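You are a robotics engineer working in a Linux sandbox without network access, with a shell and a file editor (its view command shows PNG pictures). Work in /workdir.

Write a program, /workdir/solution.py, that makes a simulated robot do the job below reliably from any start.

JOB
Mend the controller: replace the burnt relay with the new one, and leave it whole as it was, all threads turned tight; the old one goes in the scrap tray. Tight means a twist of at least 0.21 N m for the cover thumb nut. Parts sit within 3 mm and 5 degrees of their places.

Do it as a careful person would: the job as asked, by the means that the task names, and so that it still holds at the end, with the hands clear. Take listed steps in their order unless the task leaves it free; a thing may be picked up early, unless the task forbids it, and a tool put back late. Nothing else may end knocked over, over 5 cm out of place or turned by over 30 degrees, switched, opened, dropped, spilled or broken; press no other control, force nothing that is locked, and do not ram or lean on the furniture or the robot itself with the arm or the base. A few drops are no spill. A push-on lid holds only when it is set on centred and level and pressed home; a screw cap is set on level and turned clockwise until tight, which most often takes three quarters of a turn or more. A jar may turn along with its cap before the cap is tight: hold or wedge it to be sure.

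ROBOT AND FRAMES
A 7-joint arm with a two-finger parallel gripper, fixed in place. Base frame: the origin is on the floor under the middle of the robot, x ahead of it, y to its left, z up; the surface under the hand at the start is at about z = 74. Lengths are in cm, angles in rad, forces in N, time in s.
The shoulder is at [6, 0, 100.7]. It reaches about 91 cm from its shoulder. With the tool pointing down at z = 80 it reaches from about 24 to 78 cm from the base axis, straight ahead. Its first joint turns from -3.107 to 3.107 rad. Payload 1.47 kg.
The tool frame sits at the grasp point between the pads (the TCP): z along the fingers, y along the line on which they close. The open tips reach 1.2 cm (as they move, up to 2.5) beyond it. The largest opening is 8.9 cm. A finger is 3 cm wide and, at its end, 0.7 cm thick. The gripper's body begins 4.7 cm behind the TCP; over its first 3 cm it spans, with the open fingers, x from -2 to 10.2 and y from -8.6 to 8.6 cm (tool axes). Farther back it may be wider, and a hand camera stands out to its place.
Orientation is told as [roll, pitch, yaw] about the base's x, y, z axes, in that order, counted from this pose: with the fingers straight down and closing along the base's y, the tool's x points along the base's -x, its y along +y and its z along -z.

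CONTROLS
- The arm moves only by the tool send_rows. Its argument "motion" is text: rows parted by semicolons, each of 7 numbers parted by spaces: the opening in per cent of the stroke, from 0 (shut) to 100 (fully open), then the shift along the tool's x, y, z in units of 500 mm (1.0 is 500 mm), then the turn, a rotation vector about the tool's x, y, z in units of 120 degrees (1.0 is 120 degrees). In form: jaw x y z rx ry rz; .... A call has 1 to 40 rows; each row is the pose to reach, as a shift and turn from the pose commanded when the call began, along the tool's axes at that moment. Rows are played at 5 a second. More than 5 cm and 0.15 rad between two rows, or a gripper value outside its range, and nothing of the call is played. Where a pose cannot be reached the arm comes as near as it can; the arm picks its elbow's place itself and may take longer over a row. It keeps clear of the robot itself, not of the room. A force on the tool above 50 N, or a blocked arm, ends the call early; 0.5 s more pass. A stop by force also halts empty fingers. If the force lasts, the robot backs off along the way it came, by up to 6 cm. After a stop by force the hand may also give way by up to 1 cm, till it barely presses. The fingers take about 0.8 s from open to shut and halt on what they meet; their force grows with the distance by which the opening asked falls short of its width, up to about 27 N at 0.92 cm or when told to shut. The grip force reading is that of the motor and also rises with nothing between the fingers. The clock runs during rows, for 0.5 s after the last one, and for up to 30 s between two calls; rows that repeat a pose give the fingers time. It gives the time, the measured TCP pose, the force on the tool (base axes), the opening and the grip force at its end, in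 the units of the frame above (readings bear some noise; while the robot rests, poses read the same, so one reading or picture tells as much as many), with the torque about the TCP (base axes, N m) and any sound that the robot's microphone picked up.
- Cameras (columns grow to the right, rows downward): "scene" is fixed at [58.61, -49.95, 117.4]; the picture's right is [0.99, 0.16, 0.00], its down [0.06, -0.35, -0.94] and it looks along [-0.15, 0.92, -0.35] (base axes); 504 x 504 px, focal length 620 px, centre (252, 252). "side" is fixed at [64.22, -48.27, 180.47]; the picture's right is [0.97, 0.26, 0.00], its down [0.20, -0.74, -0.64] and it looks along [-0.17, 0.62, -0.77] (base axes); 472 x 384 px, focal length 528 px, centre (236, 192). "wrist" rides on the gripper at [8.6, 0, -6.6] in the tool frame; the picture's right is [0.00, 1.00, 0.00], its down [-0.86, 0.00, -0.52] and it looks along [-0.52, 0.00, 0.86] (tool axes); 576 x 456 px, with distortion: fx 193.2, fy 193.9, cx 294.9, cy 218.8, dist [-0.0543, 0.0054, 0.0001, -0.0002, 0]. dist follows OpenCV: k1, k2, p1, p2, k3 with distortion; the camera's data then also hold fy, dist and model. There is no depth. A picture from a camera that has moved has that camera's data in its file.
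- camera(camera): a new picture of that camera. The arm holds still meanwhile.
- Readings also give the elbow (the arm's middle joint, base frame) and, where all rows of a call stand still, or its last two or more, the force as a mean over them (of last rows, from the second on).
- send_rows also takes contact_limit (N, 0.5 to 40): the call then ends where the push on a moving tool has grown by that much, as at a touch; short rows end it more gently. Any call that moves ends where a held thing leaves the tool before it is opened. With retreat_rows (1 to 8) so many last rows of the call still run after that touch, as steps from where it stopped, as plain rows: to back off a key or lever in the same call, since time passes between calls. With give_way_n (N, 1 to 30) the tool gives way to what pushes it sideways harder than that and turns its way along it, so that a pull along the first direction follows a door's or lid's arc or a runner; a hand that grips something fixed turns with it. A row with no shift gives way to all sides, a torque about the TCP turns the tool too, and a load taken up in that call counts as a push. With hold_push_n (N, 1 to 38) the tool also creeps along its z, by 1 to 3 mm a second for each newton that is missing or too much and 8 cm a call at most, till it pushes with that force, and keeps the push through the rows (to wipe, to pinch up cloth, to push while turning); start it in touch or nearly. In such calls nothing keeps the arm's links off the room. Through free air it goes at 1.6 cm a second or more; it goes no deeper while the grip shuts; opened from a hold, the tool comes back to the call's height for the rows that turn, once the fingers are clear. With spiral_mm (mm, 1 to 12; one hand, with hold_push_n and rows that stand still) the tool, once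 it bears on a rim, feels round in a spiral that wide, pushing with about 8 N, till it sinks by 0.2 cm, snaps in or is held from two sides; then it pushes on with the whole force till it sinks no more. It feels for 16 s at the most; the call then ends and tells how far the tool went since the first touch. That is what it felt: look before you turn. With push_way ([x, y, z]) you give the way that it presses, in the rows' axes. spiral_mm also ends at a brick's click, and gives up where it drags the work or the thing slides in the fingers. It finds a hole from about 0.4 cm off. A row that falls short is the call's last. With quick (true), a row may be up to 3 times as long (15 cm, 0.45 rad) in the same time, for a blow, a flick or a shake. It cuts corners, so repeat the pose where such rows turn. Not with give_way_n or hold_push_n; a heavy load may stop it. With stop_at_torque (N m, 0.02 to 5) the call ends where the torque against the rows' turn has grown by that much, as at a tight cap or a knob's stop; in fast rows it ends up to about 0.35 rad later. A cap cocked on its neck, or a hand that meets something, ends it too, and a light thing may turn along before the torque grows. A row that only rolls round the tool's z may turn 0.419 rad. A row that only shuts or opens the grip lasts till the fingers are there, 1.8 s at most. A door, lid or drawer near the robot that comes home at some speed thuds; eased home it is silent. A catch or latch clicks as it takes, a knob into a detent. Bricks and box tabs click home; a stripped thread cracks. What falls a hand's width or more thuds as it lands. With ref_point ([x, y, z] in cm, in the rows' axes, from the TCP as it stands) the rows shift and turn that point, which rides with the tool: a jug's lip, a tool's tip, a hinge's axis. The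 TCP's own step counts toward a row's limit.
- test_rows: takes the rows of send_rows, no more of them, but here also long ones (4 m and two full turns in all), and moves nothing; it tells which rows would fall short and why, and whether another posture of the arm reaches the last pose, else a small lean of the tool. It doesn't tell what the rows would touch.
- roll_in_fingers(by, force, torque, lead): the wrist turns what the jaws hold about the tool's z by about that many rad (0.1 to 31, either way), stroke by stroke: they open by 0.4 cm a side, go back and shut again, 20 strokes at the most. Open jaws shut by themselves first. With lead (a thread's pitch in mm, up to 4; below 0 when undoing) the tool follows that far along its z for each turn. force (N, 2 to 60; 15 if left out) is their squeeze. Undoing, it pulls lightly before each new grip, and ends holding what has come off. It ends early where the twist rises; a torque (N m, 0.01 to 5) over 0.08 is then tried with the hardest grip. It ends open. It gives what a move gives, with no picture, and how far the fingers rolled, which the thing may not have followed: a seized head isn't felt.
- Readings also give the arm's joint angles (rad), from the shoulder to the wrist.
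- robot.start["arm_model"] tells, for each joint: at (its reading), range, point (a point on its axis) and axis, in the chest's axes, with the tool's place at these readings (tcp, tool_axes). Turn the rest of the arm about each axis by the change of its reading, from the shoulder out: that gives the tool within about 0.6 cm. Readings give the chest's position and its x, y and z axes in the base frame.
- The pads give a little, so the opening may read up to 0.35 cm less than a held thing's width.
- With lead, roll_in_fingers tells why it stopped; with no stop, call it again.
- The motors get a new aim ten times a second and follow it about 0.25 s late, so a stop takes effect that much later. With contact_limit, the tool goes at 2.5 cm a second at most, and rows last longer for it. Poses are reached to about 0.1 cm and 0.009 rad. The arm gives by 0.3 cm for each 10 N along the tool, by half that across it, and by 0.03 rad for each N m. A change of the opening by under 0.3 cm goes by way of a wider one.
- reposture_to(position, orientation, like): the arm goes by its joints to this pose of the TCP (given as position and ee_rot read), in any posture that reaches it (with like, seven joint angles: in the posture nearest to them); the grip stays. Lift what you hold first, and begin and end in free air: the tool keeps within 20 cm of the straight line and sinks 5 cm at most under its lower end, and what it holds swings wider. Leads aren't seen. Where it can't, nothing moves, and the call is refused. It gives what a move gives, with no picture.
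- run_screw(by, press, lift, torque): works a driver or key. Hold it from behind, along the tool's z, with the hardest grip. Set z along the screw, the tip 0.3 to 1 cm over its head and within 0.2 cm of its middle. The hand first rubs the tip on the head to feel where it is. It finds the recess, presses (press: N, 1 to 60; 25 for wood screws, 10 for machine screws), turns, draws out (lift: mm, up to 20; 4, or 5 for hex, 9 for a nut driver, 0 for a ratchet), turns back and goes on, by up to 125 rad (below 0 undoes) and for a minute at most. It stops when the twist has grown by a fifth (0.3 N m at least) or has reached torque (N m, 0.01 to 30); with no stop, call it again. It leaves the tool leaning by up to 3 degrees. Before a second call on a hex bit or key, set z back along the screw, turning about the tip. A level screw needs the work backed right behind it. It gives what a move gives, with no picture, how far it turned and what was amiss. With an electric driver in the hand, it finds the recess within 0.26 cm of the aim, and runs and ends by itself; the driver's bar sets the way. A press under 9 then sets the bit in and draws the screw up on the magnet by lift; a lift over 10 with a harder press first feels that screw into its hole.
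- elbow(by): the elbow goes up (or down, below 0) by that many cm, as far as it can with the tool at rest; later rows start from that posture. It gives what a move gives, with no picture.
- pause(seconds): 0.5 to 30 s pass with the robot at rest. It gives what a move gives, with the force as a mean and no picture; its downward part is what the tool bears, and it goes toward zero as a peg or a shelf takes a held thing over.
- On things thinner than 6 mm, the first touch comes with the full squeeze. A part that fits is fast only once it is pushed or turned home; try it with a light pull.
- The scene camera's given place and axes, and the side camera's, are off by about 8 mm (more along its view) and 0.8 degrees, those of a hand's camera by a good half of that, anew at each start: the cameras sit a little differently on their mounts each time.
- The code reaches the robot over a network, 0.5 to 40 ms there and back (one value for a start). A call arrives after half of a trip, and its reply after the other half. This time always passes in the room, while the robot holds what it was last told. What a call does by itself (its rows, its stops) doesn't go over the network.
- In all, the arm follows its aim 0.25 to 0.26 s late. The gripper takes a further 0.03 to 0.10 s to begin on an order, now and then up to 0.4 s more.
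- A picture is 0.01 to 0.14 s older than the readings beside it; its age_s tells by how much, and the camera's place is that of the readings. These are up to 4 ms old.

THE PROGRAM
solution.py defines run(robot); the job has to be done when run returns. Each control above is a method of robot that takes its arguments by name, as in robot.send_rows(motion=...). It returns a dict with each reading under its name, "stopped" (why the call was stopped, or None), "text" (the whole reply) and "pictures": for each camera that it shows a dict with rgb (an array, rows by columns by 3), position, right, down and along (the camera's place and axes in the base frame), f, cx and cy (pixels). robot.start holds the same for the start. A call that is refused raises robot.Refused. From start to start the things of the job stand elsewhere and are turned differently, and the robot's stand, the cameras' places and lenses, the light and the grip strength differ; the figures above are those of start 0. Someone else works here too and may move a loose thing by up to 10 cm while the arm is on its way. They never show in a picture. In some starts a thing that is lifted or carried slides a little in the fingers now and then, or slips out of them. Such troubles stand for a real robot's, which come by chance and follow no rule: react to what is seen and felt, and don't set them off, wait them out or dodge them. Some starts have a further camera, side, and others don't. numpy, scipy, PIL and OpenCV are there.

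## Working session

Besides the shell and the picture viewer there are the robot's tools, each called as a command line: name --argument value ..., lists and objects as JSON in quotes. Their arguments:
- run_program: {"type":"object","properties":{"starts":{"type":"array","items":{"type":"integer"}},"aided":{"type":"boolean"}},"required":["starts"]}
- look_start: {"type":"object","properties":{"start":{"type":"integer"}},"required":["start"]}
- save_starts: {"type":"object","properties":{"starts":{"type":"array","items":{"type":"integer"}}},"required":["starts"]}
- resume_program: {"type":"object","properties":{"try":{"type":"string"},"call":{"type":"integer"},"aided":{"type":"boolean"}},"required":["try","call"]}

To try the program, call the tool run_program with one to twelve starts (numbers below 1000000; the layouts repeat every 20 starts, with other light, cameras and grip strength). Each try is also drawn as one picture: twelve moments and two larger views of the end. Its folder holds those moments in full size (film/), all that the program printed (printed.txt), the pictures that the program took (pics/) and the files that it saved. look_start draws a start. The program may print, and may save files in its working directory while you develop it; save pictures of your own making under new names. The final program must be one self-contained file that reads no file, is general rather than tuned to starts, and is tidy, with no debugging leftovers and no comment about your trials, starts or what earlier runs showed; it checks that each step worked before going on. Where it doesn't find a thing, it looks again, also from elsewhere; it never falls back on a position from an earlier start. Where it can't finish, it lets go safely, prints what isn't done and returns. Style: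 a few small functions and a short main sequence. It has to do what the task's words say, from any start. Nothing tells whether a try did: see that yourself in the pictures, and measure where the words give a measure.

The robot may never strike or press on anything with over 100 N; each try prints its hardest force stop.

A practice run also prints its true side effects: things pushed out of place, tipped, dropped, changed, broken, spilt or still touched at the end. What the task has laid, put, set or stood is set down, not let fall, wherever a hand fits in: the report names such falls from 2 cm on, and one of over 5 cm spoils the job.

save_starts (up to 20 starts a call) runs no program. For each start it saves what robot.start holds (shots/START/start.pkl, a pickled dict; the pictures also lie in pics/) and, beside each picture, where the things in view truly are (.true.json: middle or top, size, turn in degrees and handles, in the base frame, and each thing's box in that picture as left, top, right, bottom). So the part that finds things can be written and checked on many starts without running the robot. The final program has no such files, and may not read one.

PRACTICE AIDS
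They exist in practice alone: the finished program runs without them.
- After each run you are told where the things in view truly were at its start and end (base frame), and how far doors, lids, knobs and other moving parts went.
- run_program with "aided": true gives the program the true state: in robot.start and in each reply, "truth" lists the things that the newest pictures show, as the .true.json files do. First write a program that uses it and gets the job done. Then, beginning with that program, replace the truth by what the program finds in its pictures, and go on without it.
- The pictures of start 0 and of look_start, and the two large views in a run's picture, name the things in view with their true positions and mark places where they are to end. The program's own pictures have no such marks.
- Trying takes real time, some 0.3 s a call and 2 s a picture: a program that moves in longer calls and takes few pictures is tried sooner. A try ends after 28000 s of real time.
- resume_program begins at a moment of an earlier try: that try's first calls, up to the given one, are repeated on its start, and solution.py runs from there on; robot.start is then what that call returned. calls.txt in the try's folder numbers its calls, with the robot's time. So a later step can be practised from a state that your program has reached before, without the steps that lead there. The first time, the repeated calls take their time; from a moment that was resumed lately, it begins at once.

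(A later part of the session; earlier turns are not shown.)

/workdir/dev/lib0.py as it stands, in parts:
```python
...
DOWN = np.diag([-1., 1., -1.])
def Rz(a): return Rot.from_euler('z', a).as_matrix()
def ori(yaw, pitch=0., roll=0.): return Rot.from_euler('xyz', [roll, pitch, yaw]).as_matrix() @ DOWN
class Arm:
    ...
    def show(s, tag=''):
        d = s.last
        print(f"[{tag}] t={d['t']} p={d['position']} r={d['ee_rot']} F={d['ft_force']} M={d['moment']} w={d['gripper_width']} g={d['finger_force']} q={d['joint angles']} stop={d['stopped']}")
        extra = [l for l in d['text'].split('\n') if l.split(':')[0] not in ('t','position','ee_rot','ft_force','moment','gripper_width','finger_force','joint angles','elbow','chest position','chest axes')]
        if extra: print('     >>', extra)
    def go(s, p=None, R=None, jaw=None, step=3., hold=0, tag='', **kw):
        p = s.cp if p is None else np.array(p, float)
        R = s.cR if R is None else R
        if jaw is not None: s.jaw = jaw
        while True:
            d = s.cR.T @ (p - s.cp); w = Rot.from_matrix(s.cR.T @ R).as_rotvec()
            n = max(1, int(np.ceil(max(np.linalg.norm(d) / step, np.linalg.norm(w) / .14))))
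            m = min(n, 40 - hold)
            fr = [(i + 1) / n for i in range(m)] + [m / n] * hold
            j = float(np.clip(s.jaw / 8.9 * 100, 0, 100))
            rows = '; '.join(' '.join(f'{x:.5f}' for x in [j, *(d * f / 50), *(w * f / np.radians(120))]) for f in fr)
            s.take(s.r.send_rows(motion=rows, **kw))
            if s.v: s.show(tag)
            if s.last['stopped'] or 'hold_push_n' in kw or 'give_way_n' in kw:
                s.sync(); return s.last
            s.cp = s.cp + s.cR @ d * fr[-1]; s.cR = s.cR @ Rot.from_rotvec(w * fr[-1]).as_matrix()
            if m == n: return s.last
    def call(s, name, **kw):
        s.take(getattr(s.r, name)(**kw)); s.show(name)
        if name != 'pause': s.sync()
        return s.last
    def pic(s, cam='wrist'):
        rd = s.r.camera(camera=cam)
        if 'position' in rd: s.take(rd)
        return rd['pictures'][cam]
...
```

View /workdir/runs/002_start0/film.png

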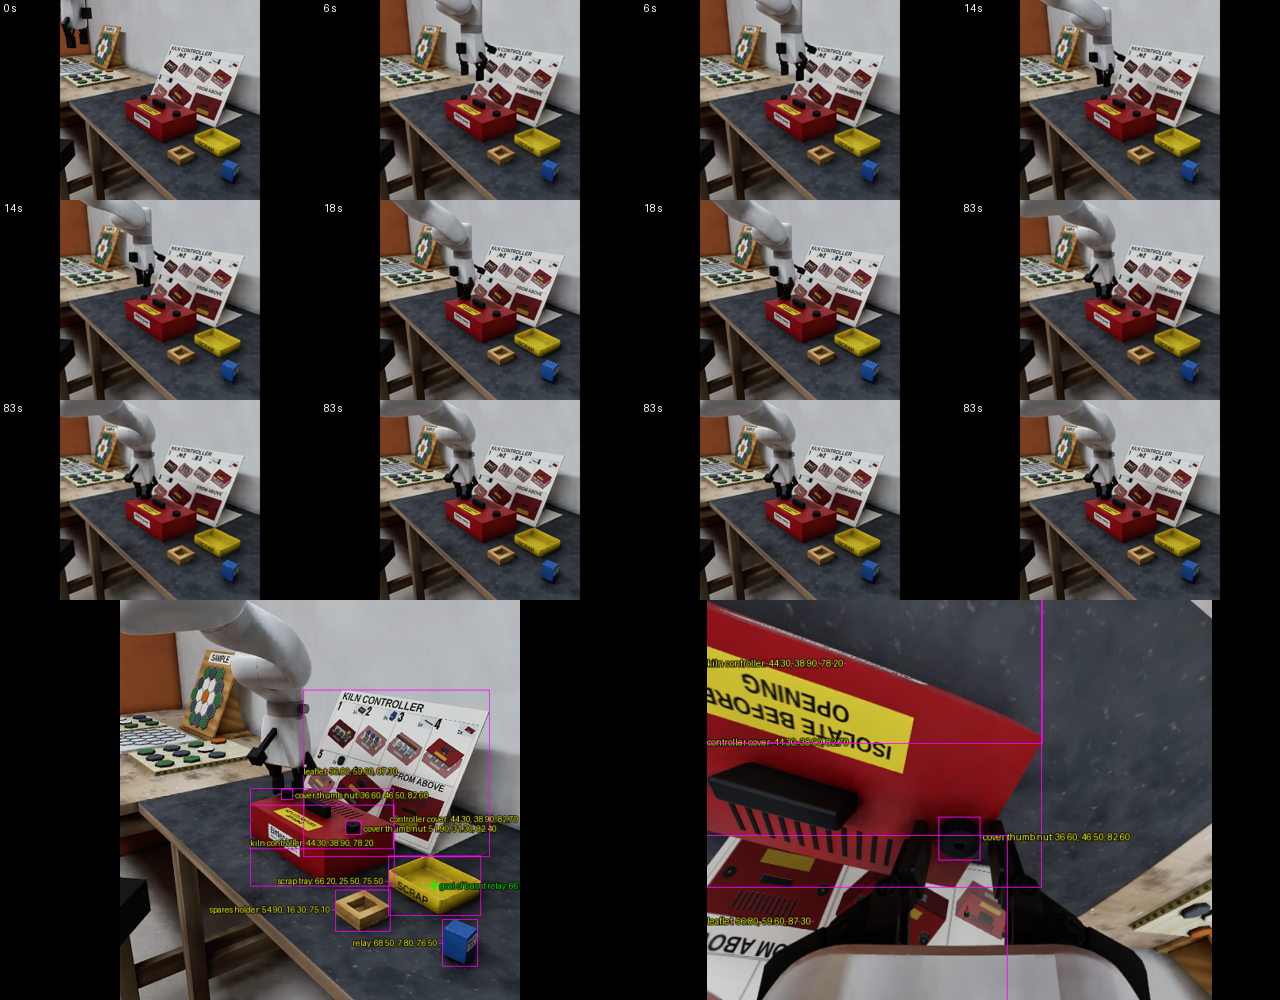

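```bash
cd /workdir/dev; cat > mont.py <<'E'
import sys,cv2,numpy as np,glob,os
def mont(files,cols=3,scale=1.0,out='/tmp/m.png'):
    ims=[]
    for f in files:
        i=cv2.imread(f); i=cv2.resize(i,None,fx=scale,fy=scale,interpolation=cv2.INTER_CUBIC if scale>1 else cv2.INTER_AREA)
        cv2.putText(i,os.path.basename(f)[:-4],(3,14),0,.5,(0,255,0),1); ims.append(i)
    h=max(i.shape[0] for i in ims);w=max(i.shape[1] for i in ims)
    ims=[np.pad(i,((0,h-i.shape[0]),(0,w-i.shape[1]),(0,0))) for i in ims]
    while len(ims)%cols: ims.append(ims[0]*0)
    cv2.imwrite(out,np.vstack([np.hstack(ims[k:k+cols]) for k in range(0,len(ims),cols)]))
if __name__=='__main__':
    mont(sys.argv[3:],int(sys.argv[1]),float(sys.argv[2]))
E
python3 mont.py 3 1 ../runs/002_start0/pics/0{02,04,07,09,14,19}_wrist.png
cat > e2.py <<'E'
def run(robot):
    a = Arm(robot)
    for i in range(4):
        r = a.call('roll_in_fingers', by=-25, lead=-1.0, torque=0.6)
        a.pic(); print([t for t in a.last['truth'] if 'nut' in t['name']])
        if r['gripper_width'] < 3.1: break
    a.pic('scene')
E
sed -i "s/'chest position','chest axes')\]/'chest position','chest axes',\"joints allow a turn about the tool's z of\") and not l.startswith('stopped')]/" lib0.py
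cat lib0.py e2.py > ../solution.py
```

```text
(no output)
```

View /tmp/m.png

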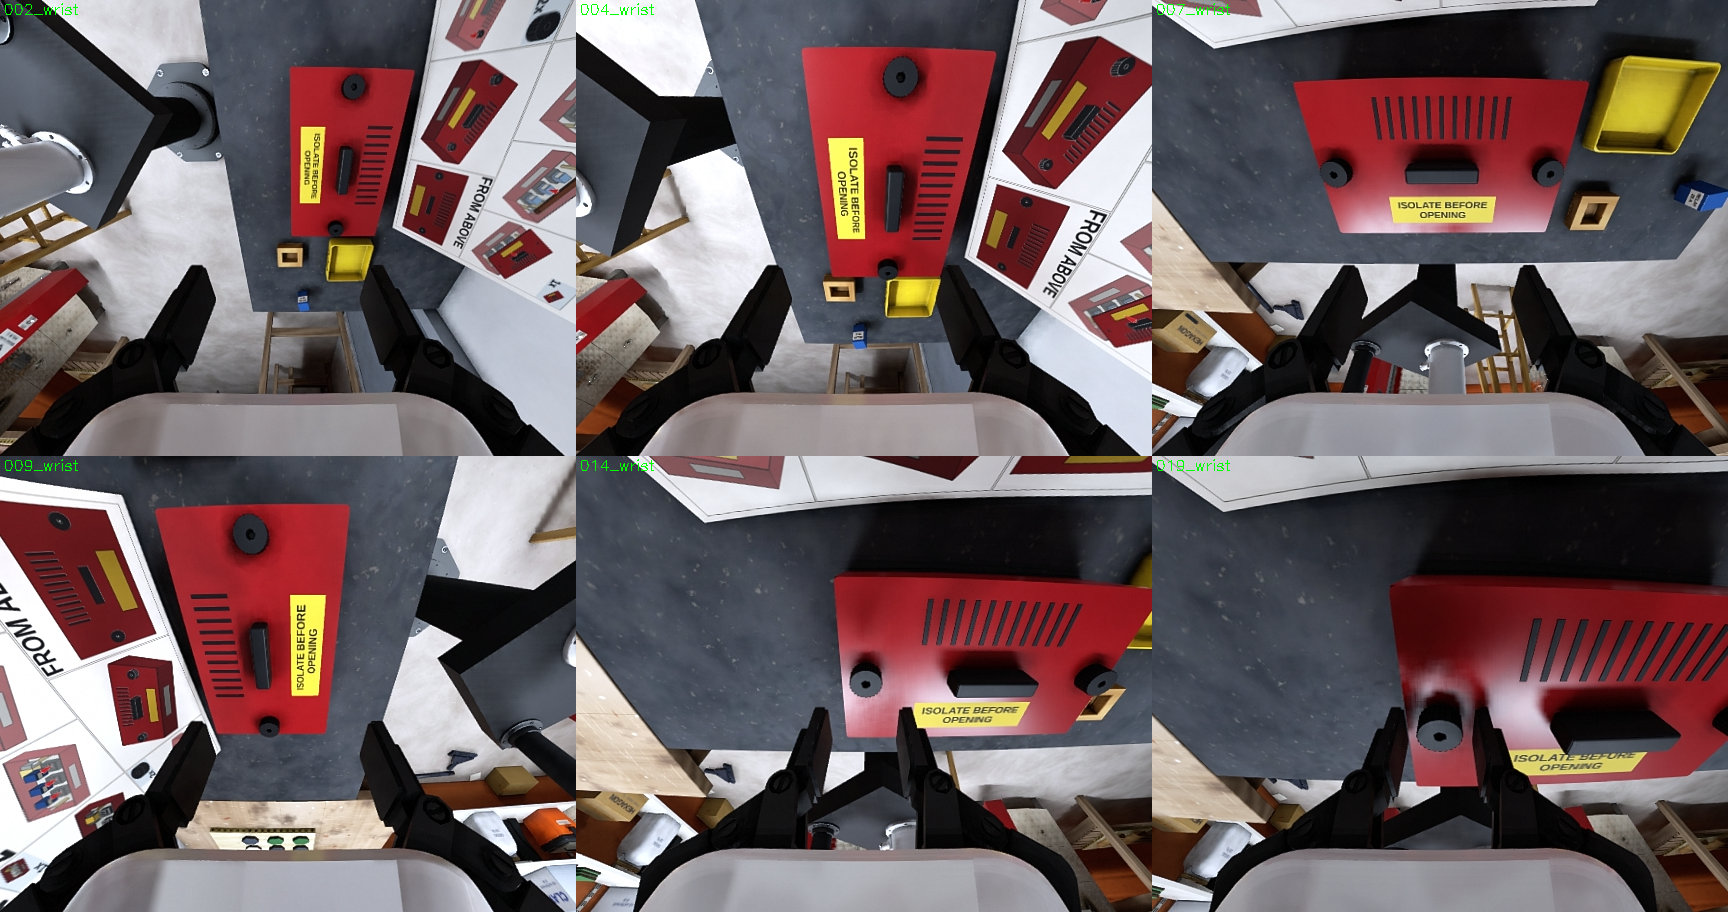

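resume_program --try "002_start0" --call 19 --aided true

```text
start 0: the program ran to its end; ended at 184 s after 5 calls; force stops 0; side effects: kc nut0 is still touched; picture: runs/003_start0/film.png
truly, at the start (base frame, cm): controller cover middle [44.3, 38.9, 82.7], turned -45.0 degrees; relay middle [68.5, 7.8, 76.5], turned 57.0 degrees; cover thumb nut middle [36.6, 46.5, 82.4], turned -45.0 degrees; cover thumb nut middle [51.9, 31.3, 82.4], turned -45.0 degrees; scrap tray top [66.2, 25.5, 74.4], turned -45.0 degrees; kiln controller middle [44.3, 38.9, 78.2], turned -45.0 degrees
truly, at the end (base frame, cm): controller cover middle [44.3, 38.9, 82.7], turned -45.0 degrees; relay middle [68.5, 7.8, 76.5], turned 57.0 degrees; cover thumb nut middle [36.6, 46.5, 83.4], turned -40.0 degrees; cover thumb nut middle [51.9, 31.3, 82.4], turned -45.0 degrees; scrap tray top [66.2, 25.5, 74.4], turned -45.0 degrees; kiln controller middle [44.3, 38.9, 78.2], turned -45.0 degrees; leaflet middle [56.8, 59.6, 87.3], turned -41.0 degrees; spares holder middle [54.9, 16.3, 75.1], turned -45.0 degrees; scrap tray middle [66.2, 25.5, 75.5], turned -45.0 degrees
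[roll_in_fingers] t=153.7 p=[36.62, 46.51, 85.07] r=[-0.005, 0.005, 1.142] F=[-0.6, 0.0, -0.5] M=[0.0, -0.01, -0.01] w=4.14 g=0.0 q=[0.216, 0.625, 0.918, 1.805, -0.586, 1.014, -2.911] stop=None
     >> ['mean force: [-0.08, 0.2, 0.05]', 'fingers rolled: -15.708', 'strokes: 6']
[{'name': 'cover thumb nut', 'centre': [36.6, 46.5, 82.9], 'size': [2.8, 2.8, 1.4], 'yaw': -40.0, 'tilt': 0, 'foot_top_z': [82.2, 83.6]}, {'name': 'cover thumb nut', 'centre': [51.9, 31.3, 82.4], 'size': [2.8, 2.8, 1.4], 'yaw': -45.0, 'tilt': 0, 'foot_top_z': [81.7, 83.1]}]
[roll_in_fingers] t=183.7 p=[36.64, 46.58, 85.64] r=[-0.005, 0.0, 1.143] F=[-0.7, 0.1, -0.1] M=[0.01, 0.0, 0.01] w=2.72 g=26.8 q=[0.206, 0.62, 0.934, 1.803, -0.586, 1.021, -2.913] stop=it has come off its thread and is still held
     >> ['fingers rolled: -6.283', 'strokes: 3']
[{'name': 'cover thumb nut', 'centre': [36.6, 46.5, 83.4], 'size': [2.8, 2.8, 1.4], 'yaw': -40.0, 'tilt': 0, 'foot_top_z': [82.7, 84.1]}, {'name': 'cover thumb nut', 'centre': [51.9, 31.3, 82.4], 'size': [2.8, 2.8, 1.4], 'yaw': -45.0, 'tilt': 0, 'foot_top_z': [81.7, 83.1]}]
```

```bash
cd /workdir/dev; cat > vis.py <<'E'
import numpy as np, cv2, json, pickle
def load(path):
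    d=json.load(open(path[:-4]+'.json')); d['rgb']=cv2.imread(path)[:,:,::-1].copy(); return d
def proj(c,P):
    q=(np.asarray(P,float)-np.array(c['position']))@np.array([c['right'],c['down'],c['along']]).T
    z=np.maximum(q[...,2],1e-3); x=q[...,0]/z;y=q[...,1]/z
    if 'dist' in c:
        k1,k2,p1,p2,k3=c['dist']; r=np.minimum(x*x+y*y,9); g=1+k1*r+k2*r*r+k3*r**3
        x,y=x*g+2*p1*x*y+p2*(r+2*x*x),y*g+p1*(r+2*y*y)+2*p2*x*y
    return np.stack([c['cx']+c['f']*x,c['cy']+c.get('fy',c['f'])*y],-1)
def ortho(c,org,yaw,z,ur,vr,res):
    u,v=np.meshgrid(np.arange(ur[0],ur[1],res),np.arange(vr[1],vr[0],-res))
    P=np.stack([org[0]+u*np.cos(yaw)-v*np.sin(yaw),org[1]+u*np.sin(yaw)+v*np.cos(yaw),u*0+z],-1)
    m=proj(c,P).astype(np.float32)
    return cv2.remap(c['rgb'],m[...,0],m[...,1],cv2.INTER_LINEAR)
def grid(im,ur,vr,res,step):
    im=im.copy()
    for u in np.arange(np.ceil(ur[0]/step)*step,ur[1],step):
        x=int(round((u-ur[0])/res)); ov=im.copy(); cv2.line(ov,(x,0),(x,9999),(0,255,0),1); im=cv2.addWeighted(im,.75,ov,.25,0); cv2.putText(im,'%g'%u,(x,10),0,.35,(0,255,255))
    for v in np.arange(np.ceil(vr[0]/step)*step,vr[1],step):
        y=int(round((vr[1]-v)/res)); ov=im.copy(); cv2.line(ov,(0,y),(9999,y),(0,255,0),1); im=cv2.addWeighted(im,.75,ov,.25,0); cv2.putText(im,'%g'%v,(0,y),0,.35,(0,255,255))
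    return im
E
cat > t1.py <<'E'
from vis import *
out=[]
for s in range(20):
    st=pickle.load(open(f'../shots/{s}/start.pkl','rb'))
    t=[t for t in json.load(open(f'../shots/{s}/pics/000_scene.true.json'))['things'] if t['name']=='controller cover'][0]
    im=ortho(st['pictures']['wrist'],t['centre'],np.radians(t['yaw']),74,(-70,60),(-35,45),.27)
    im=grid(im,(-70,60),(-35,45),.27,10); cv2.putText(im,str(s),(30,40),0,1,(255,0,255),2)
    out.append(im)
cv2.imwrite('/tmp/m.png',np.vstack([np.hstack(out[i:i+4]) for i in range(0,20,4)])[:,:,::-1])
E
python3 t1.py
```

```text
(no output)
```

View /tmp/m.png

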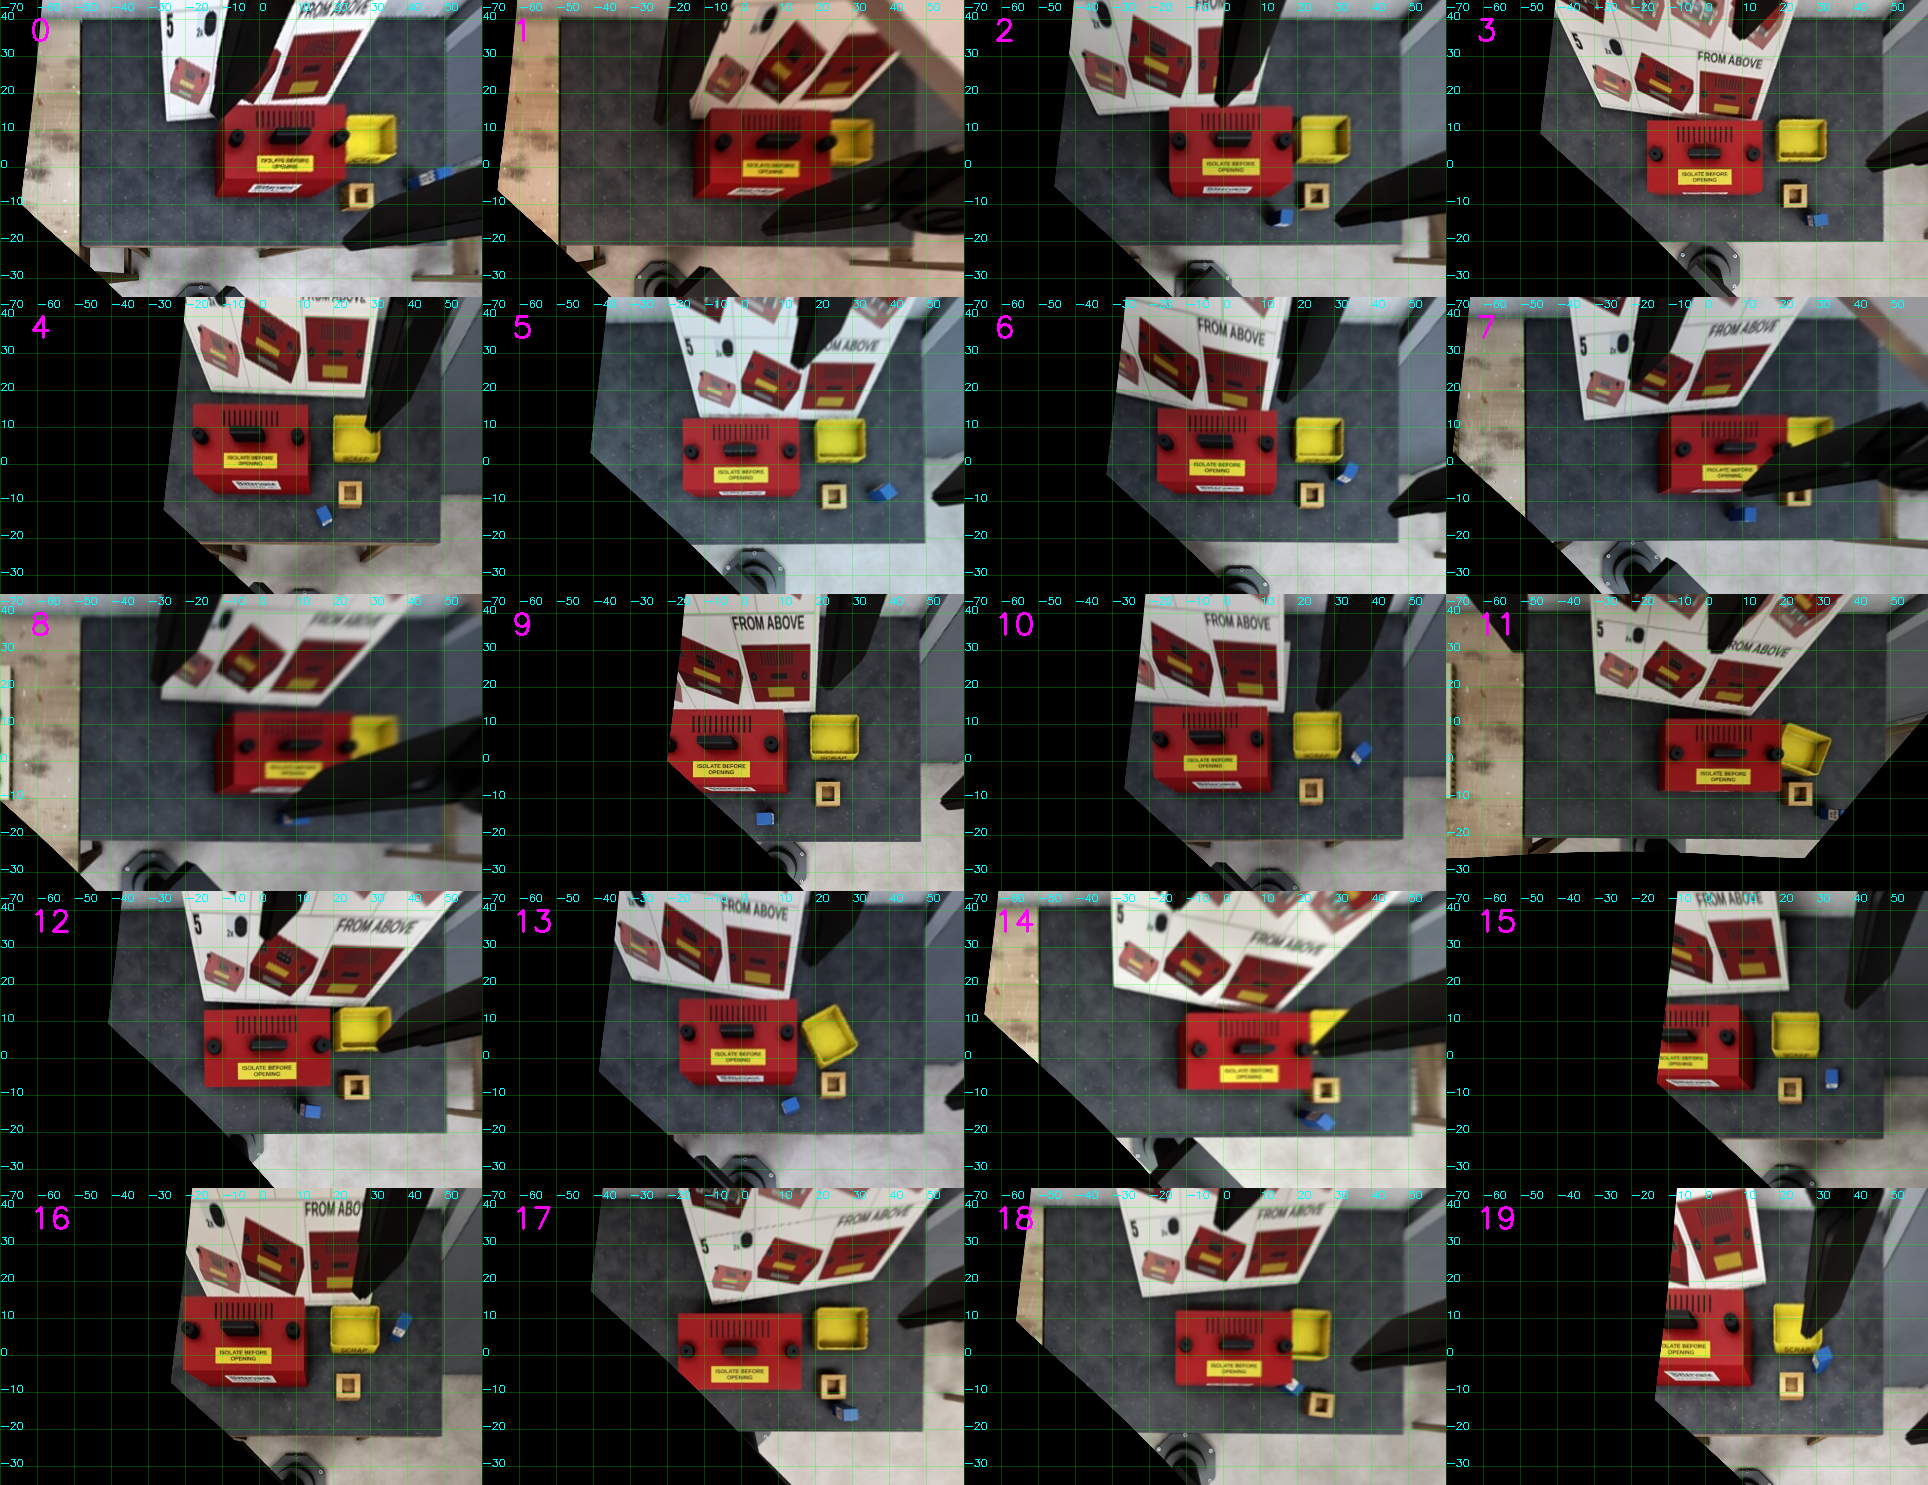

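```bash
cd /workdir/dev; cat >> lib0.py <<'E'
c = np.array([44.27, 38.9, 0]); U = Rz(-np.pi/4)
P = lambda u, v, z: c + U @ np.array([u, v, 0.]) + [0, 0, z]
Y = lambda d, pitch=0: ori(np.radians(-45 + d)) @ Rot.from_euler('y', np.radians(pitch)).as_matrix()
def loc(p): return U.T @ (np.array(p) - c)
def tr(a, *names):
    for t in a.last['truth']:
        if not names or any(n in t['name'] for n in names): print('   T', t['name'], loc(t.get('centre', t.get('top'))), {k: v for k, v in t.items() if k not in ('name', 'centre')})
def spin(a, d, p=None):
    # turn to controller-relative yaw d by way of the allowed side
    cur = np.degrees(Rot.from_matrix(a.cR @ DOWN).as_euler('xyz')[2]) + 45
    cur = (cur + 90 + 180) % 360 - 270
    if abs(d - cur) > 150: a.go(R=Y((cur + d) / 2))
    a.go(p, Y(d))
E
cat > e3.py <<'E'
def run(robot):
    a = Arm(robot); a.jaw = 0
    a.go(a.cp + [0, 0, 4])
    a.go(R=Y(-200)); a.go(R=Y(-90)); a.pic()
    a.go(P(-10, -15, 89)); a.go(P(-10, -15, 78.5))
    a.go(P(-10, -15, 75), step=.3, contact_limit=3)
    a.go(jaw=4.2); a.go(P(-10, -15, 90)); a.pic(); tr(a, 'nut')
    a.go(P(10.8, 0, 90)); a.go(P(10.8, 0, 84.35))
    for i in range(4):
        r = a.call('roll_in_fingers', by=-31, lead=-1.0, torque=0.6)
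        if r['gripper_width'] < 3.1: break
    a.jaw = 0
    a.go(a.cp + [0, 0, 5]); spin(a, -90); a.pic()
    a.go(P(0, -15, 90)); a.go(P(0, -15, 78.5))
    a.go(P(0, -15, 75), step=.3, contact_limit=3)
    a.go(jaw=4.2); a.go(P(0, -15, 92)); a.pic(); tr(a, 'nut')
    a.go(P(0, 0, 92), Y(0), jaw=4); a.pic()
    a.go(P(0, 0, 84.5)); a.pic()
    a.go(jaw=0); a.call('pause', seconds=1); a.pic()
    a.go(P(0, 0, 86), step=.5); a.go(P(0, 0, 90)); a.call('pause', seconds=1); a.pic(); tr(a); a.pic('scene')
    a.go(P(-30, 0, 90)); a.go(P(-30, 0, 79))
    a.go(P(-30, 0, 75), step=.3, contact_limit=3); a.pic()
    a.go(jaw=4); a.go(P(-30, 0, 95)); a.pic()
    a.go(P(0, 0, 92), Y(0), jaw=8.9); a.pic(); tr(a)
    a.go(P(0, -3, 90), Y(-90)); a.pic(); a.pic('side'); a.pic('scene')
    a.go(P(0, 0, 92), Y(-180)); a.pic()
E
cat lib0.py e3.py > ../solution.py; cat ../runs/003_start0/calls.txt | tail -8
```

```text
17 17.9 s camera
18 17.9 s camera
19 82.0 s roll_in_fingers
20 153.7 s roll_in_fingers
21 153.7 s camera
22 183.7 s roll_in_fingers
23 183.8 s camera
24 183.8 s camera
```

resume_program --try "003_start0" --call 22 --aided true

```text
start 0: the program ran to its end; ended at 234 s after 49 calls; force stops 3, the hardest at 72 N; side effects: kc case was pushed out of place; picture: runs/004_start0/film.png
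truly, at the start (base frame, cm): controller cover middle [44.3, 38.9, 82.7], turned -45.0 degrees; relay middle [68.5, 7.8, 76.5], turned 57.0 degrees; cover thumb nut middle [36.6, 46.5, 82.4], turned -45.0 degrees; cover thumb nut middle [51.9, 31.3, 82.4], turned -45.0 degrees; scrap tray top [66.2, 25.5, 74.4], turned -45.0 degrees; kiln controller middle [44.3, 38.9, 78.2], turned -45.0 degrees
truly, at the end (base frame, cm): controller cover middle [33.6, 48.7, 82.7], turned -46.0 degrees; relay middle [68.5, 7.8, 76.5], turned 57.0 degrees; cover thumb nut middle [41.2, 40.9, 82.4], turned -46.0 degrees; scrap tray top [66.2, 25.5, 74.4], turned -45.0 degrees; kiln controller middle [33.7, 48.7, 78.2], turned -46.0 degrees; leaflet middle [56.8, 59.6, 87.3], turned -41.0 degrees; spares holder middle [54.9, 16.3, 75.1], turned -45.0 degrees; scrap tray middle [66.2, 25.5, 75.5], turned -45.0 degrees
1.403, 1.602, 1.377, -1.395, 1.681, -0.513] stop=stopped in row 2: the force on the tool changed by as much as was asked; the commanded pose now lies on the row's line, as far along as the tool got
     >> ['stops so far: 4, the hardest at 72 N']
[] t=224.2 p=[26.07, 58.29, 84.27] r=[-0.035, -0.031, -0.787] F=[0.9, 0.5, 3.6] M=[-0.02, -0.03, 0.04] w=4.08 g=0.0 q=[0.449, 1.401, 1.604, 1.381, -1.395, 1.679, -0.515] stop=None
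     >> ['mean force: [0.59, 1.42, 1.95]', 'stops so far: 4, the hardest at 72 N']
[] t=225.5 p=[23.19, 59.97, 94.92] r=[-0.039, -0.031, -0.789] F=[0.7, -0.3, -0.6] M=[0.01, 0.02, -0.01] w=3.99 g=0.0 q=[0.606, 1.248, 1.676, 1.161, -1.293, 1.836, -0.536] stop=None
     >> ['stops so far: 4, the hardest at 72 N']
[] t=228.2 p=[44.19, 38.69, 91.92] r=[0.002, 0.002, -0.787] F=[0.4, -0.2, -0.4] M=[-0.01, -0.02, -0.03] w=8.84 g=0.1 q=[-0.234, 1.384, 1.826, 1.714, -1.344, 1.789, -0.826] stop=None
     >> ['stops so far: 4, the hardest at 72 N']
   T controller cover [-14.474  -0.615  82.7  ] {'size': [26.0, 16.0, 2.7], 'yaw': -46.0, 'tilt': 0, 'foot_top_z': [81.4, 84.1]}
   T relay [39.124 -4.858 76.5  ] {'size': [2.8, 3.4, 5.0], 'yaw': 57.0, 'tilt': 0, 'foot_top_z': [74.0, 79.0]}
   T cover thumb nut [-28.404   1.86   75.4  ] {'size': [2.8, 2.8, 1.4], 'yaw': 45.0, 'tilt': 90, 'foot_top_z': [73.5, 77.3]}
   T cover thumb nut [-3.585 -0.757 82.4  ] {'size': [2.8, 2.8, 1.4], 'yaw': -46.0, 'tilt': 0, 'foot_top_z': [81.7, 83.1]}
   T scrap tray [24.982  6.032 74.4  ] {'top': [66.2, 25.5, 74.4], 'size': [10.8, 8.8], 'yaw': -45.0}
   T kiln controller [-14.404  -0.544  78.2  ] {'size': [26.0, 16.0, 8.4], 'yaw': -46.0, 'tilt': 0, 'foot_top_z': [74.0, 82.4]}
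   T leaflet [-5.777 23.497 87.3  ] {'size': [42.0, 19.3, 26.5], 'yaw': -41.0, 'tilt': 0, 'foot_top_z': [74.0, 100.5]}
   T spares holder [23.497 -8.464 75.1  ] {'size': [6.0, 6.0, 2.2], 'yaw': -45.0, 'tilt': 0, 'foot_top_z': [74.0, 76.2]}
   T scrap tray [24.982  6.032 75.5  ] {'size': [12.0, 10.0, 3.0], 'yaw': -45.0, 'tilt': 0, 'foot_top_z': [74.0, 77.0]}
[] t=231.2 p=[42.26, 36.55, 90.0] r=[0.004, 0.003, -2.356] F=[0.3, 0.3, 0.9] M=[-0.01, 0.02, 0.0] w=8.84 g=0.1 q=[-0.351, 1.318, 1.759, 1.869, -1.278, 1.669, 0.771] stop=None
     >> ['stops so far: 4, the hardest at 72 N']
[] t=234.2 p=[44.39, 38.7, 91.96] r=[0.002, 0.003, 2.356] F=[-0.2, -0.5, 0.1] M=[-0.01, 0.01, 0.02] w=8.84 g=0.2 q=[-0.271, 1.141, 1.642, 1.717, -1.136, 1.578, 2.25] stop=None
     >> ['stops so far: 4, the hardest at 72 N']
```

```bash
cd /workdir/runs/004_start0; cut -c1-260 printed.txt | head -70
```

```text
[] t=184.5 p=[36.56, 46.47, 89.71] r=[-0.01, 0.004, 1.141] F=[0.1, -0.9, -0.7] M=[-0.01, 0.01, 0.01] w=2.73 g=26.6 q=[0.18, 0.562, 0.981, 1.765, -0.529, 1.107, -2.944] stop=None
[] t=186.1 p=[36.63, 46.57, 89.68] r=[-0.007, 0.0, 1.644] F=[-0.3, -0.6, -0.9] M=[0.0, 0.02, -0.03] w=2.73 g=27.0 q=[0.038, 1.562, 1.911, 1.682, -1.529, 1.909, -3.06] stop=None
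     >> ['out of reach, approached as far as the arm can: row 5 (row 5: joint 7 at its end (1 is at the shoulder); short by 0.1 cm and 0.122 rad)']
[] t=186.8 p=[36.56, 46.5, 89.68] r=[-0.005, 0.0, 1.646] F=[-0.7, 0.1, -0.1] M=[0.01, 0.0, 0.01] w=2.73 g=27.0 q=[0.035, 1.562, 1.909, 1.686, -1.527, 1.908, -3.06] stop=None
     >> ['out of reach, approached as far as the arm can: row 1 (row 1: joint 7 at its end (1 is at the shoulder); short by 0.0 cm and 0.14 rad)']
[] t=187.7 p=[35.99, 50.12, 89.42] r=[-0.003, 0.003, 1.635] F=[0.4, 0.9, 0.5] M=[-0.01, -0.02, -0.03] w=2.73 g=26.5 q=[0.143, 1.501, 1.85, 1.555, -1.506, 1.855, -3.061] stop=None
     >> ['out of reach, approached as far as the arm can: row 2 (row 2: joint 7 at its end (1 is at the shoulder); short by 1.4 cm and 0.017 rad)']
[] t=189.2 p=[36.08, 50.33, 84.15] r=[-0.033, 0.0, 1.629] F=[-1.1, -1.9, 3.5] M=[-0.12, -0.02, 0.0] w=2.67 g=27.0 q=[0.112, 1.557, 1.763, 1.625, -1.58, 1.765, -3.035] stop=stopped in row 4: the force on the tool passed its limit at 58 N (the readings are from 
     >> ['stops so far: 1, the hardest at 58 N']
[] t=190.1 p=[36.1, 50.35, 84.15] r=[-0.033, -0.002, 1.629] F=[-1.8, -0.8, 3.6] M=[-0.07, -0.03, -0.03] w=2.67 g=26.9 q=[0.11, 1.555, 1.761, 1.627, -1.578, 1.761, -3.035] stop=stopped in row 2: the force on the tool changed by as much as was asked; the command
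     >> ['stops so far: 1, the hardest at 58 N']
[] t=191.4 p=[36.1, 50.34, 84.14] r=[-0.033, -0.002, 1.629] F=[-0.4, -0.4, 0.0] M=[0.01, -0.02, 0.03] w=4.24 g=0.0 q=[0.11, 1.553, 1.761, 1.627, -1.576, 1.761, -3.037] stop=None
     >> ['mean force: [0.04, 0.18, 0.67]', 'stops so far: 1, the hardest at 58 N']
[] t=193.3 p=[26.59, 35.45, 89.77] r=[-0.035, -0.005, 1.628] F=[-0.2, -0.2, 0.8] M=[-0.03, -0.02, 0.01] w=4.24 g=0.1 q=[-0.302, 1.569, 1.958, 2.265, -1.351, 1.873, -2.78] stop=None
     >> ['stops so far: 1, the hardest at 58 N']
   T cover thumb nut [-15.889   1.648  75.4  ] {'size': [2.8, 2.8, 1.4], 'yaw': 40.0, 'tilt': 90, 'foot_top_z': [73.8, 77.0]}
   T cover thumb nut [10.769  0.021 82.4  ] {'size': [2.8, 2.8, 1.4], 'yaw': -45.0, 'tilt': 0, 'foot_top_z': [81.7, 83.1]}
[] t=194.9 p=[38.18, 33.63, 90.01] r=[-0.032, -0.004, 1.629] F=[-0.2, -0.5, -0.2] M=[-0.02, 0.0, 0.03] w=4.24 g=0.0 q=[-0.314, 1.754, 2.046, 2.065, -1.546, 2.073, -3.067] stop=None
     >> ['out of reach, approached as far as the arm can: row 5 (row 5: joint 7 at its end (1 is at the shoulder); short by 2.6 cm and 0.0 rad)', 'stops so far: 1, the hardest at 58 N']
[] t=195.7 p=[38.19, 33.37, 87.98] r=[-0.024, 0.007, 1.614] F=[0.4, 0.3, -0.5] M=[0.03, -0.01, -0.02] w=4.24 g=0.1 q=[-0.382, 1.674, 1.941, 2.087, -1.501, 1.953, -3.063] stop=None
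     >> ['out of reach, approached as far as the arm can: row 1 (row 1: joint 7 at its end (1 is at the shoulder); short by 0.8 cm and 0.017 rad)', 'stops so far: 1, the hardest at 58 N']
[roll_in_fingers] t=198.1 p=[38.19, 33.36, 87.99] r=[-0.024, 0.007, 1.614] F=[-0.9, 0.0, 1.2] M=[-0.03, 0.0, 0.01] w=0.0 g=21.6 q=[-0.382, 1.674, 1.941, 2.087, -1.501, 1.953, -3.063] stop=the jaws are shut, and hold nothing
     >> ['mean force: [0.03, -0.02, 0.06]', 'stops so far: 1, the hardest at 58 N', 'fingers rolled: 0.0', 'strokes: 0']
[] t=199.0 p=[38.19, 33.44, 92.93] r=[-0.026, 0.003, 1.613] F=[-0.9, -1.0, 0.8] M=[0.03, 0.05, -0.02] w=0.0 g=21.4 q=[-0.342, 1.6, 2.032, 2.019, -1.415, 2.002, -3.056] stop=None
     >> ['stops so far: 1, the hardest at 58 N']
[] t=199.7 p=[38.09, 33.47, 92.86] r=[-0.023, 0.002, 1.632] F=[-0.6, -0.5, 0.6] M=[0.01, -0.02, 0.0] w=0.0 g=22.3 q=[-0.199, 1.836, 2.203, 2.018, -1.588, 2.253, -3.056] stop=None
     >> ['out of reach, approached as far as the arm can: row 1 (row 1: joint 7 at its end (1 is at the shoulder); short by 0.1 cm and 0.105 rad)', 'stops so far: 1, the hardest at 58 N']
[] t=200.8 p=[37.45, 40.08, 89.86] r=[-0.025, 0.005, 1.63] F=[-0.6, 0.6, -0.1] M=[0.0, -0.01, 0.02] w=0.0 g=21.9 q=[-0.11, 1.716, 2.03, 1.89, -1.597, 2.059, -3.039] stop=None
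     >> ['stops so far: 1, the hardest at 58 N']
[] t=202.3 p=[37.44, 40.17, 84.12] r=[-0.037, -0.009, 1.632] F=[-2.3, -1.9, 4.8] M=[-0.15, 0.04, -0.02] w=0.0 g=21.9 q=[-0.216, 1.665, 1.833, 1.969, -1.595, 1.843, -3.042] stop=stopped in row 4: the force on the tool passed its limit at 72 N (the readings are 
     >> ['stops so far: 2, the hardest at 72 N']
[] t=203.2 p=[37.49, 40.16, 84.13] r=[-0.037, -0.009, 1.63] F=[0.3, 0.1, 0.8] M=[-0.03, 0.03, 0.01] w=0.0 g=21.9 q=[-0.218, 1.662, 1.831, 1.969, -1.595, 1.84, -3.042] stop=stopped in row 2: the force on the tool changed by as much as was asked; the commanded p
     >> ['stops so far: 2, the hardest at 72 N']
[] t=204.5 p=[37.5, 40.15, 84.12] r=[-0.038, -0.009, 1.63] F=[0.8, -0.8, 1.4] M=[-0.01, 0.03, -0.03] w=4.23 g=0.2 q=[-0.218, 1.662, 1.829, 1.969, -1.595, 1.84, -3.04] stop=None
     >> ['mean force: [1.25, 0.15, 2.41]', 'stops so far: 2, the hardest at 72 N']
[] t=206.2 p=[33.51, 28.24, 91.96] r=[-0.04, -0.01, 1.63] F=[0.2, 0.7, 0.2] M=[0.01, 0.02, -0.01] w=4.23 g=0.0 q=[-0.525, 1.66, 2.063, 2.29, -1.347, 1.993, -2.988] stop=None
     >> ['stops so far: 2, the hardest at 72 N']
   T cover thumb nut [-15.889   1.648  75.4  ] {'size': [2.8, 2.8, 1.4], 'yaw': 40.0, 'tilt': 90, 'foot_top_z': [73.8, 77.0]}
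   T cover thumb nut [10.769  0.021 82.4  ] {'size': [2.8, 2.8, 1.4], 'yaw': -45.0, 'tilt': 0, 'foot_top_z': [81.7, 83.1]}
[] t=210.3 p=[44.24, 38.89, 91.92] r=[-0.001, 0.0, -0.782] F=[-0.3, -0.3, 0.2] M=[-0.02, 0.01, 0.01] w=3.98 g=0.0 q=[-0.215, 1.41, 1.845, 1.7, -1.368, 1.819, -0.827] stop=None
     >> ['stops so far: 2, the hardest at 72 N']
[] t=211.5 p=[44.24, 38.89, 84.47] r=[0.0, 0.0, -0.78] F=[0.9, 0.2, -0.3] M=[0.0, 0.0, 0.0] w=3.98 g=0.0 q=[-0.251, 1.506, 1.735, 1.785, -1.473, 1.717, -0.813] stop=None
     >> ['stops so far: 2, the hardest at 72 N']
[] t=212.6 p=[44.23, 38.89, 84.45] r=[0.0, 0.0, -0.782] F=[-0.9, 0.5, 0.6] M=[0.05, -0.05, -0.03] w=1.58 g=27.1 q=[-0.253, 1.506, 1.733, 1.787, -1.471, 1.716, -0.813] stop=None
     >> ['mean force: [0.09, 0.18, -0.03]', 'stops so far: 2, the hardest at 72 N']
[pause] t=214.1 p=[44.23, 38.89, 84.45] r=[-0.002, 0.0, -0.784] F=[0.9, 1.4, 0.2] M=[-0.05, -0.09, -0.05] w=1.58 g=27.2 q=[-0.253, 1.506, 1.733, 1.787, -1.471, 1.716, -0.812] stop=None
     >> ['mean force: [-0.01, 0.0, 0.0]', 'stops so far: 2, the hardest at 72 N']
[] t=215.3 p=[44.19, 38.75, 84.54] r=[-0.007, 0.0, -0.78] F=[1.8, 3.9, -22.8] M=[0.18, -0.04, 0.11] w=1.58 g=26.8 q=[-0.255, 1.497, 1.731, 1.787, -1.459, 1.716, -0.815] stop=None
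     >> ['stops so far: 2, the hardest at 72 N']
[] t=216.7 p=[44.18, 37.54, 85.13] r=[-0.047, -0.04, -0.789] F=[-6.1, -4.1, -9.3] M=[0.28, -0.3, -0.2] w=1.65 g=26.8 q=[-0.248, 1.456, 1.723, 1.772, -1.422, 1.758, -0.81] stop=stopped in row 2: the arm was blocked; the commanded pose is now the measured one
     >> ['stops so far: 3, the hardest at 72 N']
[pause] t=218.2 p=[44.18, 37.54, 85.13] r=[-0.047, -0.04, -0.789] F=[-6.0, -4.2, -8.7] M=[0.23, -0.33, -0.26] w=1.65 g=27.0 q=[-0.248, 1.456, 1.723, 1.772, -1.422, 1.758, -0.81] stop=None
     >> ['mean force: [-6.37, -4.95, -9.11]', 'stops so far: 3, the hardest at 72 N']
   T keeper bar [ 0.94  -1.181 80.8  ] {'size': [23.8, 2.2, 0.8], 'yaw': -45.0, 'tilt': 0, 'foot_top_z': [80.4, 81.2]}
   T controller cover [ 0.94  -1.181 82.8  ] {'size': [26.0, 16.0, 2.7], 'yaw': -45.0, 'tilt': 0, 'foot_top_z': [81.4, 84.2]}
   T relay [39.124 -4.858 76.5  ] {'size': [2.8, 3.4, 5.0], 'yaw': 57.0, 'tilt': 0, 'foot_top_z': [74.0, 79.0]}
   T cover thumb nut [-15.889   1.648  75.4  ] {'size': [2.8, 2.8, 1.4], 'yaw': 40.0, 'tilt': 90, 'foot_top_z': [73.8, 77.0]}
   T cover thumb nut [11.688 -1.181 82.4  ] {'size': [2.8, 2.8, 1.4], 'yaw': -45.0, 'tilt': 0, 'foot_top_z': [81.7, 83.1]}
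   T scrap tray [24.982  6.032 74.4  ] {'top': [66.2, 25.5, 74.4], 'size': [10.8, 8.8], 'yaw': -45.0}
   T kiln controller [ 0.94  -1.181 78.2  ] {'size': [26.0, 16.0, 8.4], 'yaw': -45.0, 'tilt': 0, 'foot_top_z': [74.0, 82.5]}
   T leaflet [-5.777 23.497 87.3  ] {'size': [42.0, 19.3, 26.5], 'yaw': -41.0, 'tilt': 0, 'foot_top_z': [74.0, 100.5]}
   T spares holder [23.497 -8.464 75.1  ] {'size': [6.0, 6.0, 2.2], 'yaw': -45.0, 'tilt': 0, 'foot_top_z': [74.0, 76.2]}
   T scrap tray [24.982  6.032 75.5  ] {'size': [12.0, 10.0, 3.0], 'yaw': -45.0, 'tilt': 0, 'foot_top_z': [74.0, 77.0]}
[] t=220.5 p=[29.63, 52.96, 89.54] r=[-0.047, -0.035, -0.773] F=[-3.4, 1.1, -1.0] M=[-0.07, -0.3, 0.01] w=0.0 g=22.6 q=[0.267, 1.351, 1.712, 1.506, -1.337, 1.777, -0.56] stop=stopped in row 9: the held thing left the tool; the commanded pose is now the measure
     >> ['stops so far: 3, the hardest at 72 N']
[] t=222.0 p=[25.96, 58.32, 84.16] r=[-0.038, -0.031, -0.787] F=[0.1, -0.6, 2.2] M=[-0.03, 0.0, 0.03] w=0.0 g=21.6 q=[0.452, 1.405, 1.606, 1.377, -1.396, 1.682, -0.515] stop=stopped in row 5: the force on the tool passed its limit at 60 N (the readings are fro
     >> ['stops so far: 4, the hardest at 72 N']
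[] t=223.0 p=[25.92, 58.35, 84.17] r=[-0.037, -0.031, -0.787] F=[-0.7, 0.0, 0.7] M=[0.02, 0.04, 0.02] w=0.0 g=21.9 q=[0.452, 1.403, 1.602, 1.377, -1.395, 1.681, -0.513] stop=stopped in row 2: the force on the tool changed by as much as was asked; the commanded
     >> ['stops so far: 4, the hardest at 72 N']
[] t=224.2 p=[26.07, 58.29, 84.27] r=[-0.035, -0.031, -0.787] F=[0.9, 0.5, 3.6] M=[-0.02, -0.03, 0.04] w=4.08 g=0.0 q=[0.449, 1.401, 1.604, 1.381, -1.395, 1.679, -0.515] stop=None
```

View /workdir/runs/004_start0/film.png

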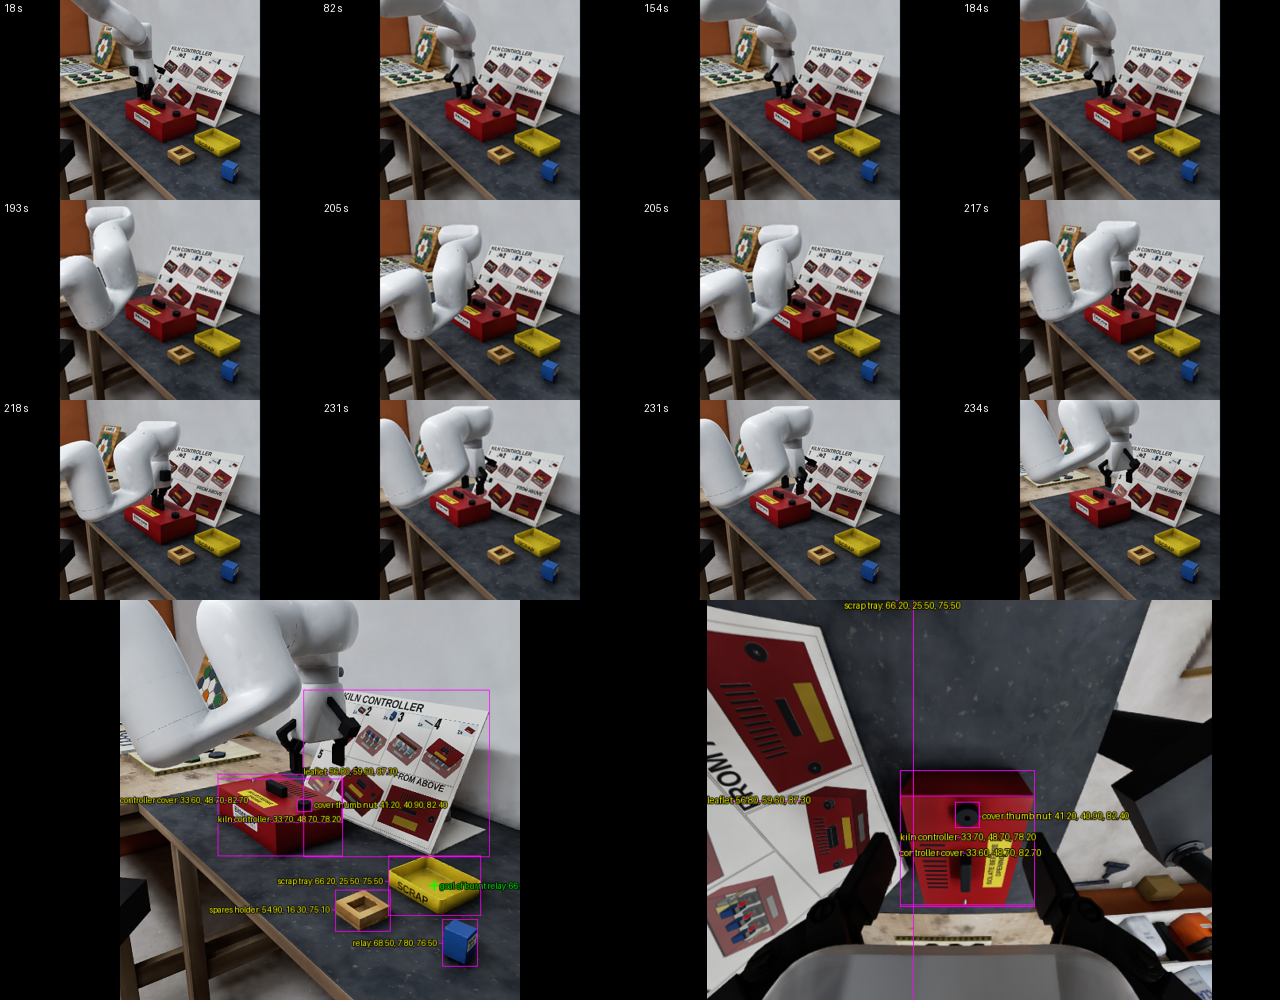

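```bash
cd /workdir/dev; python3 - <<'E'
s=open('lib0.py').read()
s=s.replace("""            if s.last['stopped'] or 'hold_push_n'""","""            if 'out of reach' in s.last['text'] or (s.last['stopped'] and not kw): raise RuntimeError(s.last['text'])
            if s.last['stopped'] or 'hold_push_n'""")
s=s[:s.index('def spin')]+'''def spin(a, d, p=None):
    cur = np.degrees(Rot.from_matrix(a.cR @ DOWN).as_euler('xyz')[2]) + 45
    q7 = np.degrees(a.last['joint angles'][6])
    dl = min(((d - cur + 180) % 360 - 180 + 360 * k for k in (-1, 0, 1)), key=lambda x: abs(q7 - x))
    n = int(abs(dl) // 150) + 1
    for i in range(1, n): a.go(R=Y(cur + dl * i / n))
    a.go(p, Y(d))
'''
s=s.replace("""print(f"[{tag}] t={d['t']} p={d['position']} r={d['ee_rot']}""","""print(f"[{tag}] t={d['t']} p={loc(d['position'])} r={d['ee_rot']}""").replace("stop={d['stopped']}","stop={(d['stopped'] or '')[:70]}")
open('lib0.py','w').write(s)
s=open('e3.py').read()
s=s.replace("a.go(R=Y(-200)); a.go(R=Y(-90)); a.pic()","spin(a, -90); a.call('elbow', by=20); a.pic()")
s=s.replace("a.go(P(10.8, 0, 90)); a.go(P(10.8, 0, 84.35))","spin(a, -180, P(10.8, 0, 90)); a.go(P(10.8, 0, 84.35))")
open('e3.py','w').write(s)
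E
cat lib0.py e3.py > ../solution.py
```

```text
(no output)
```

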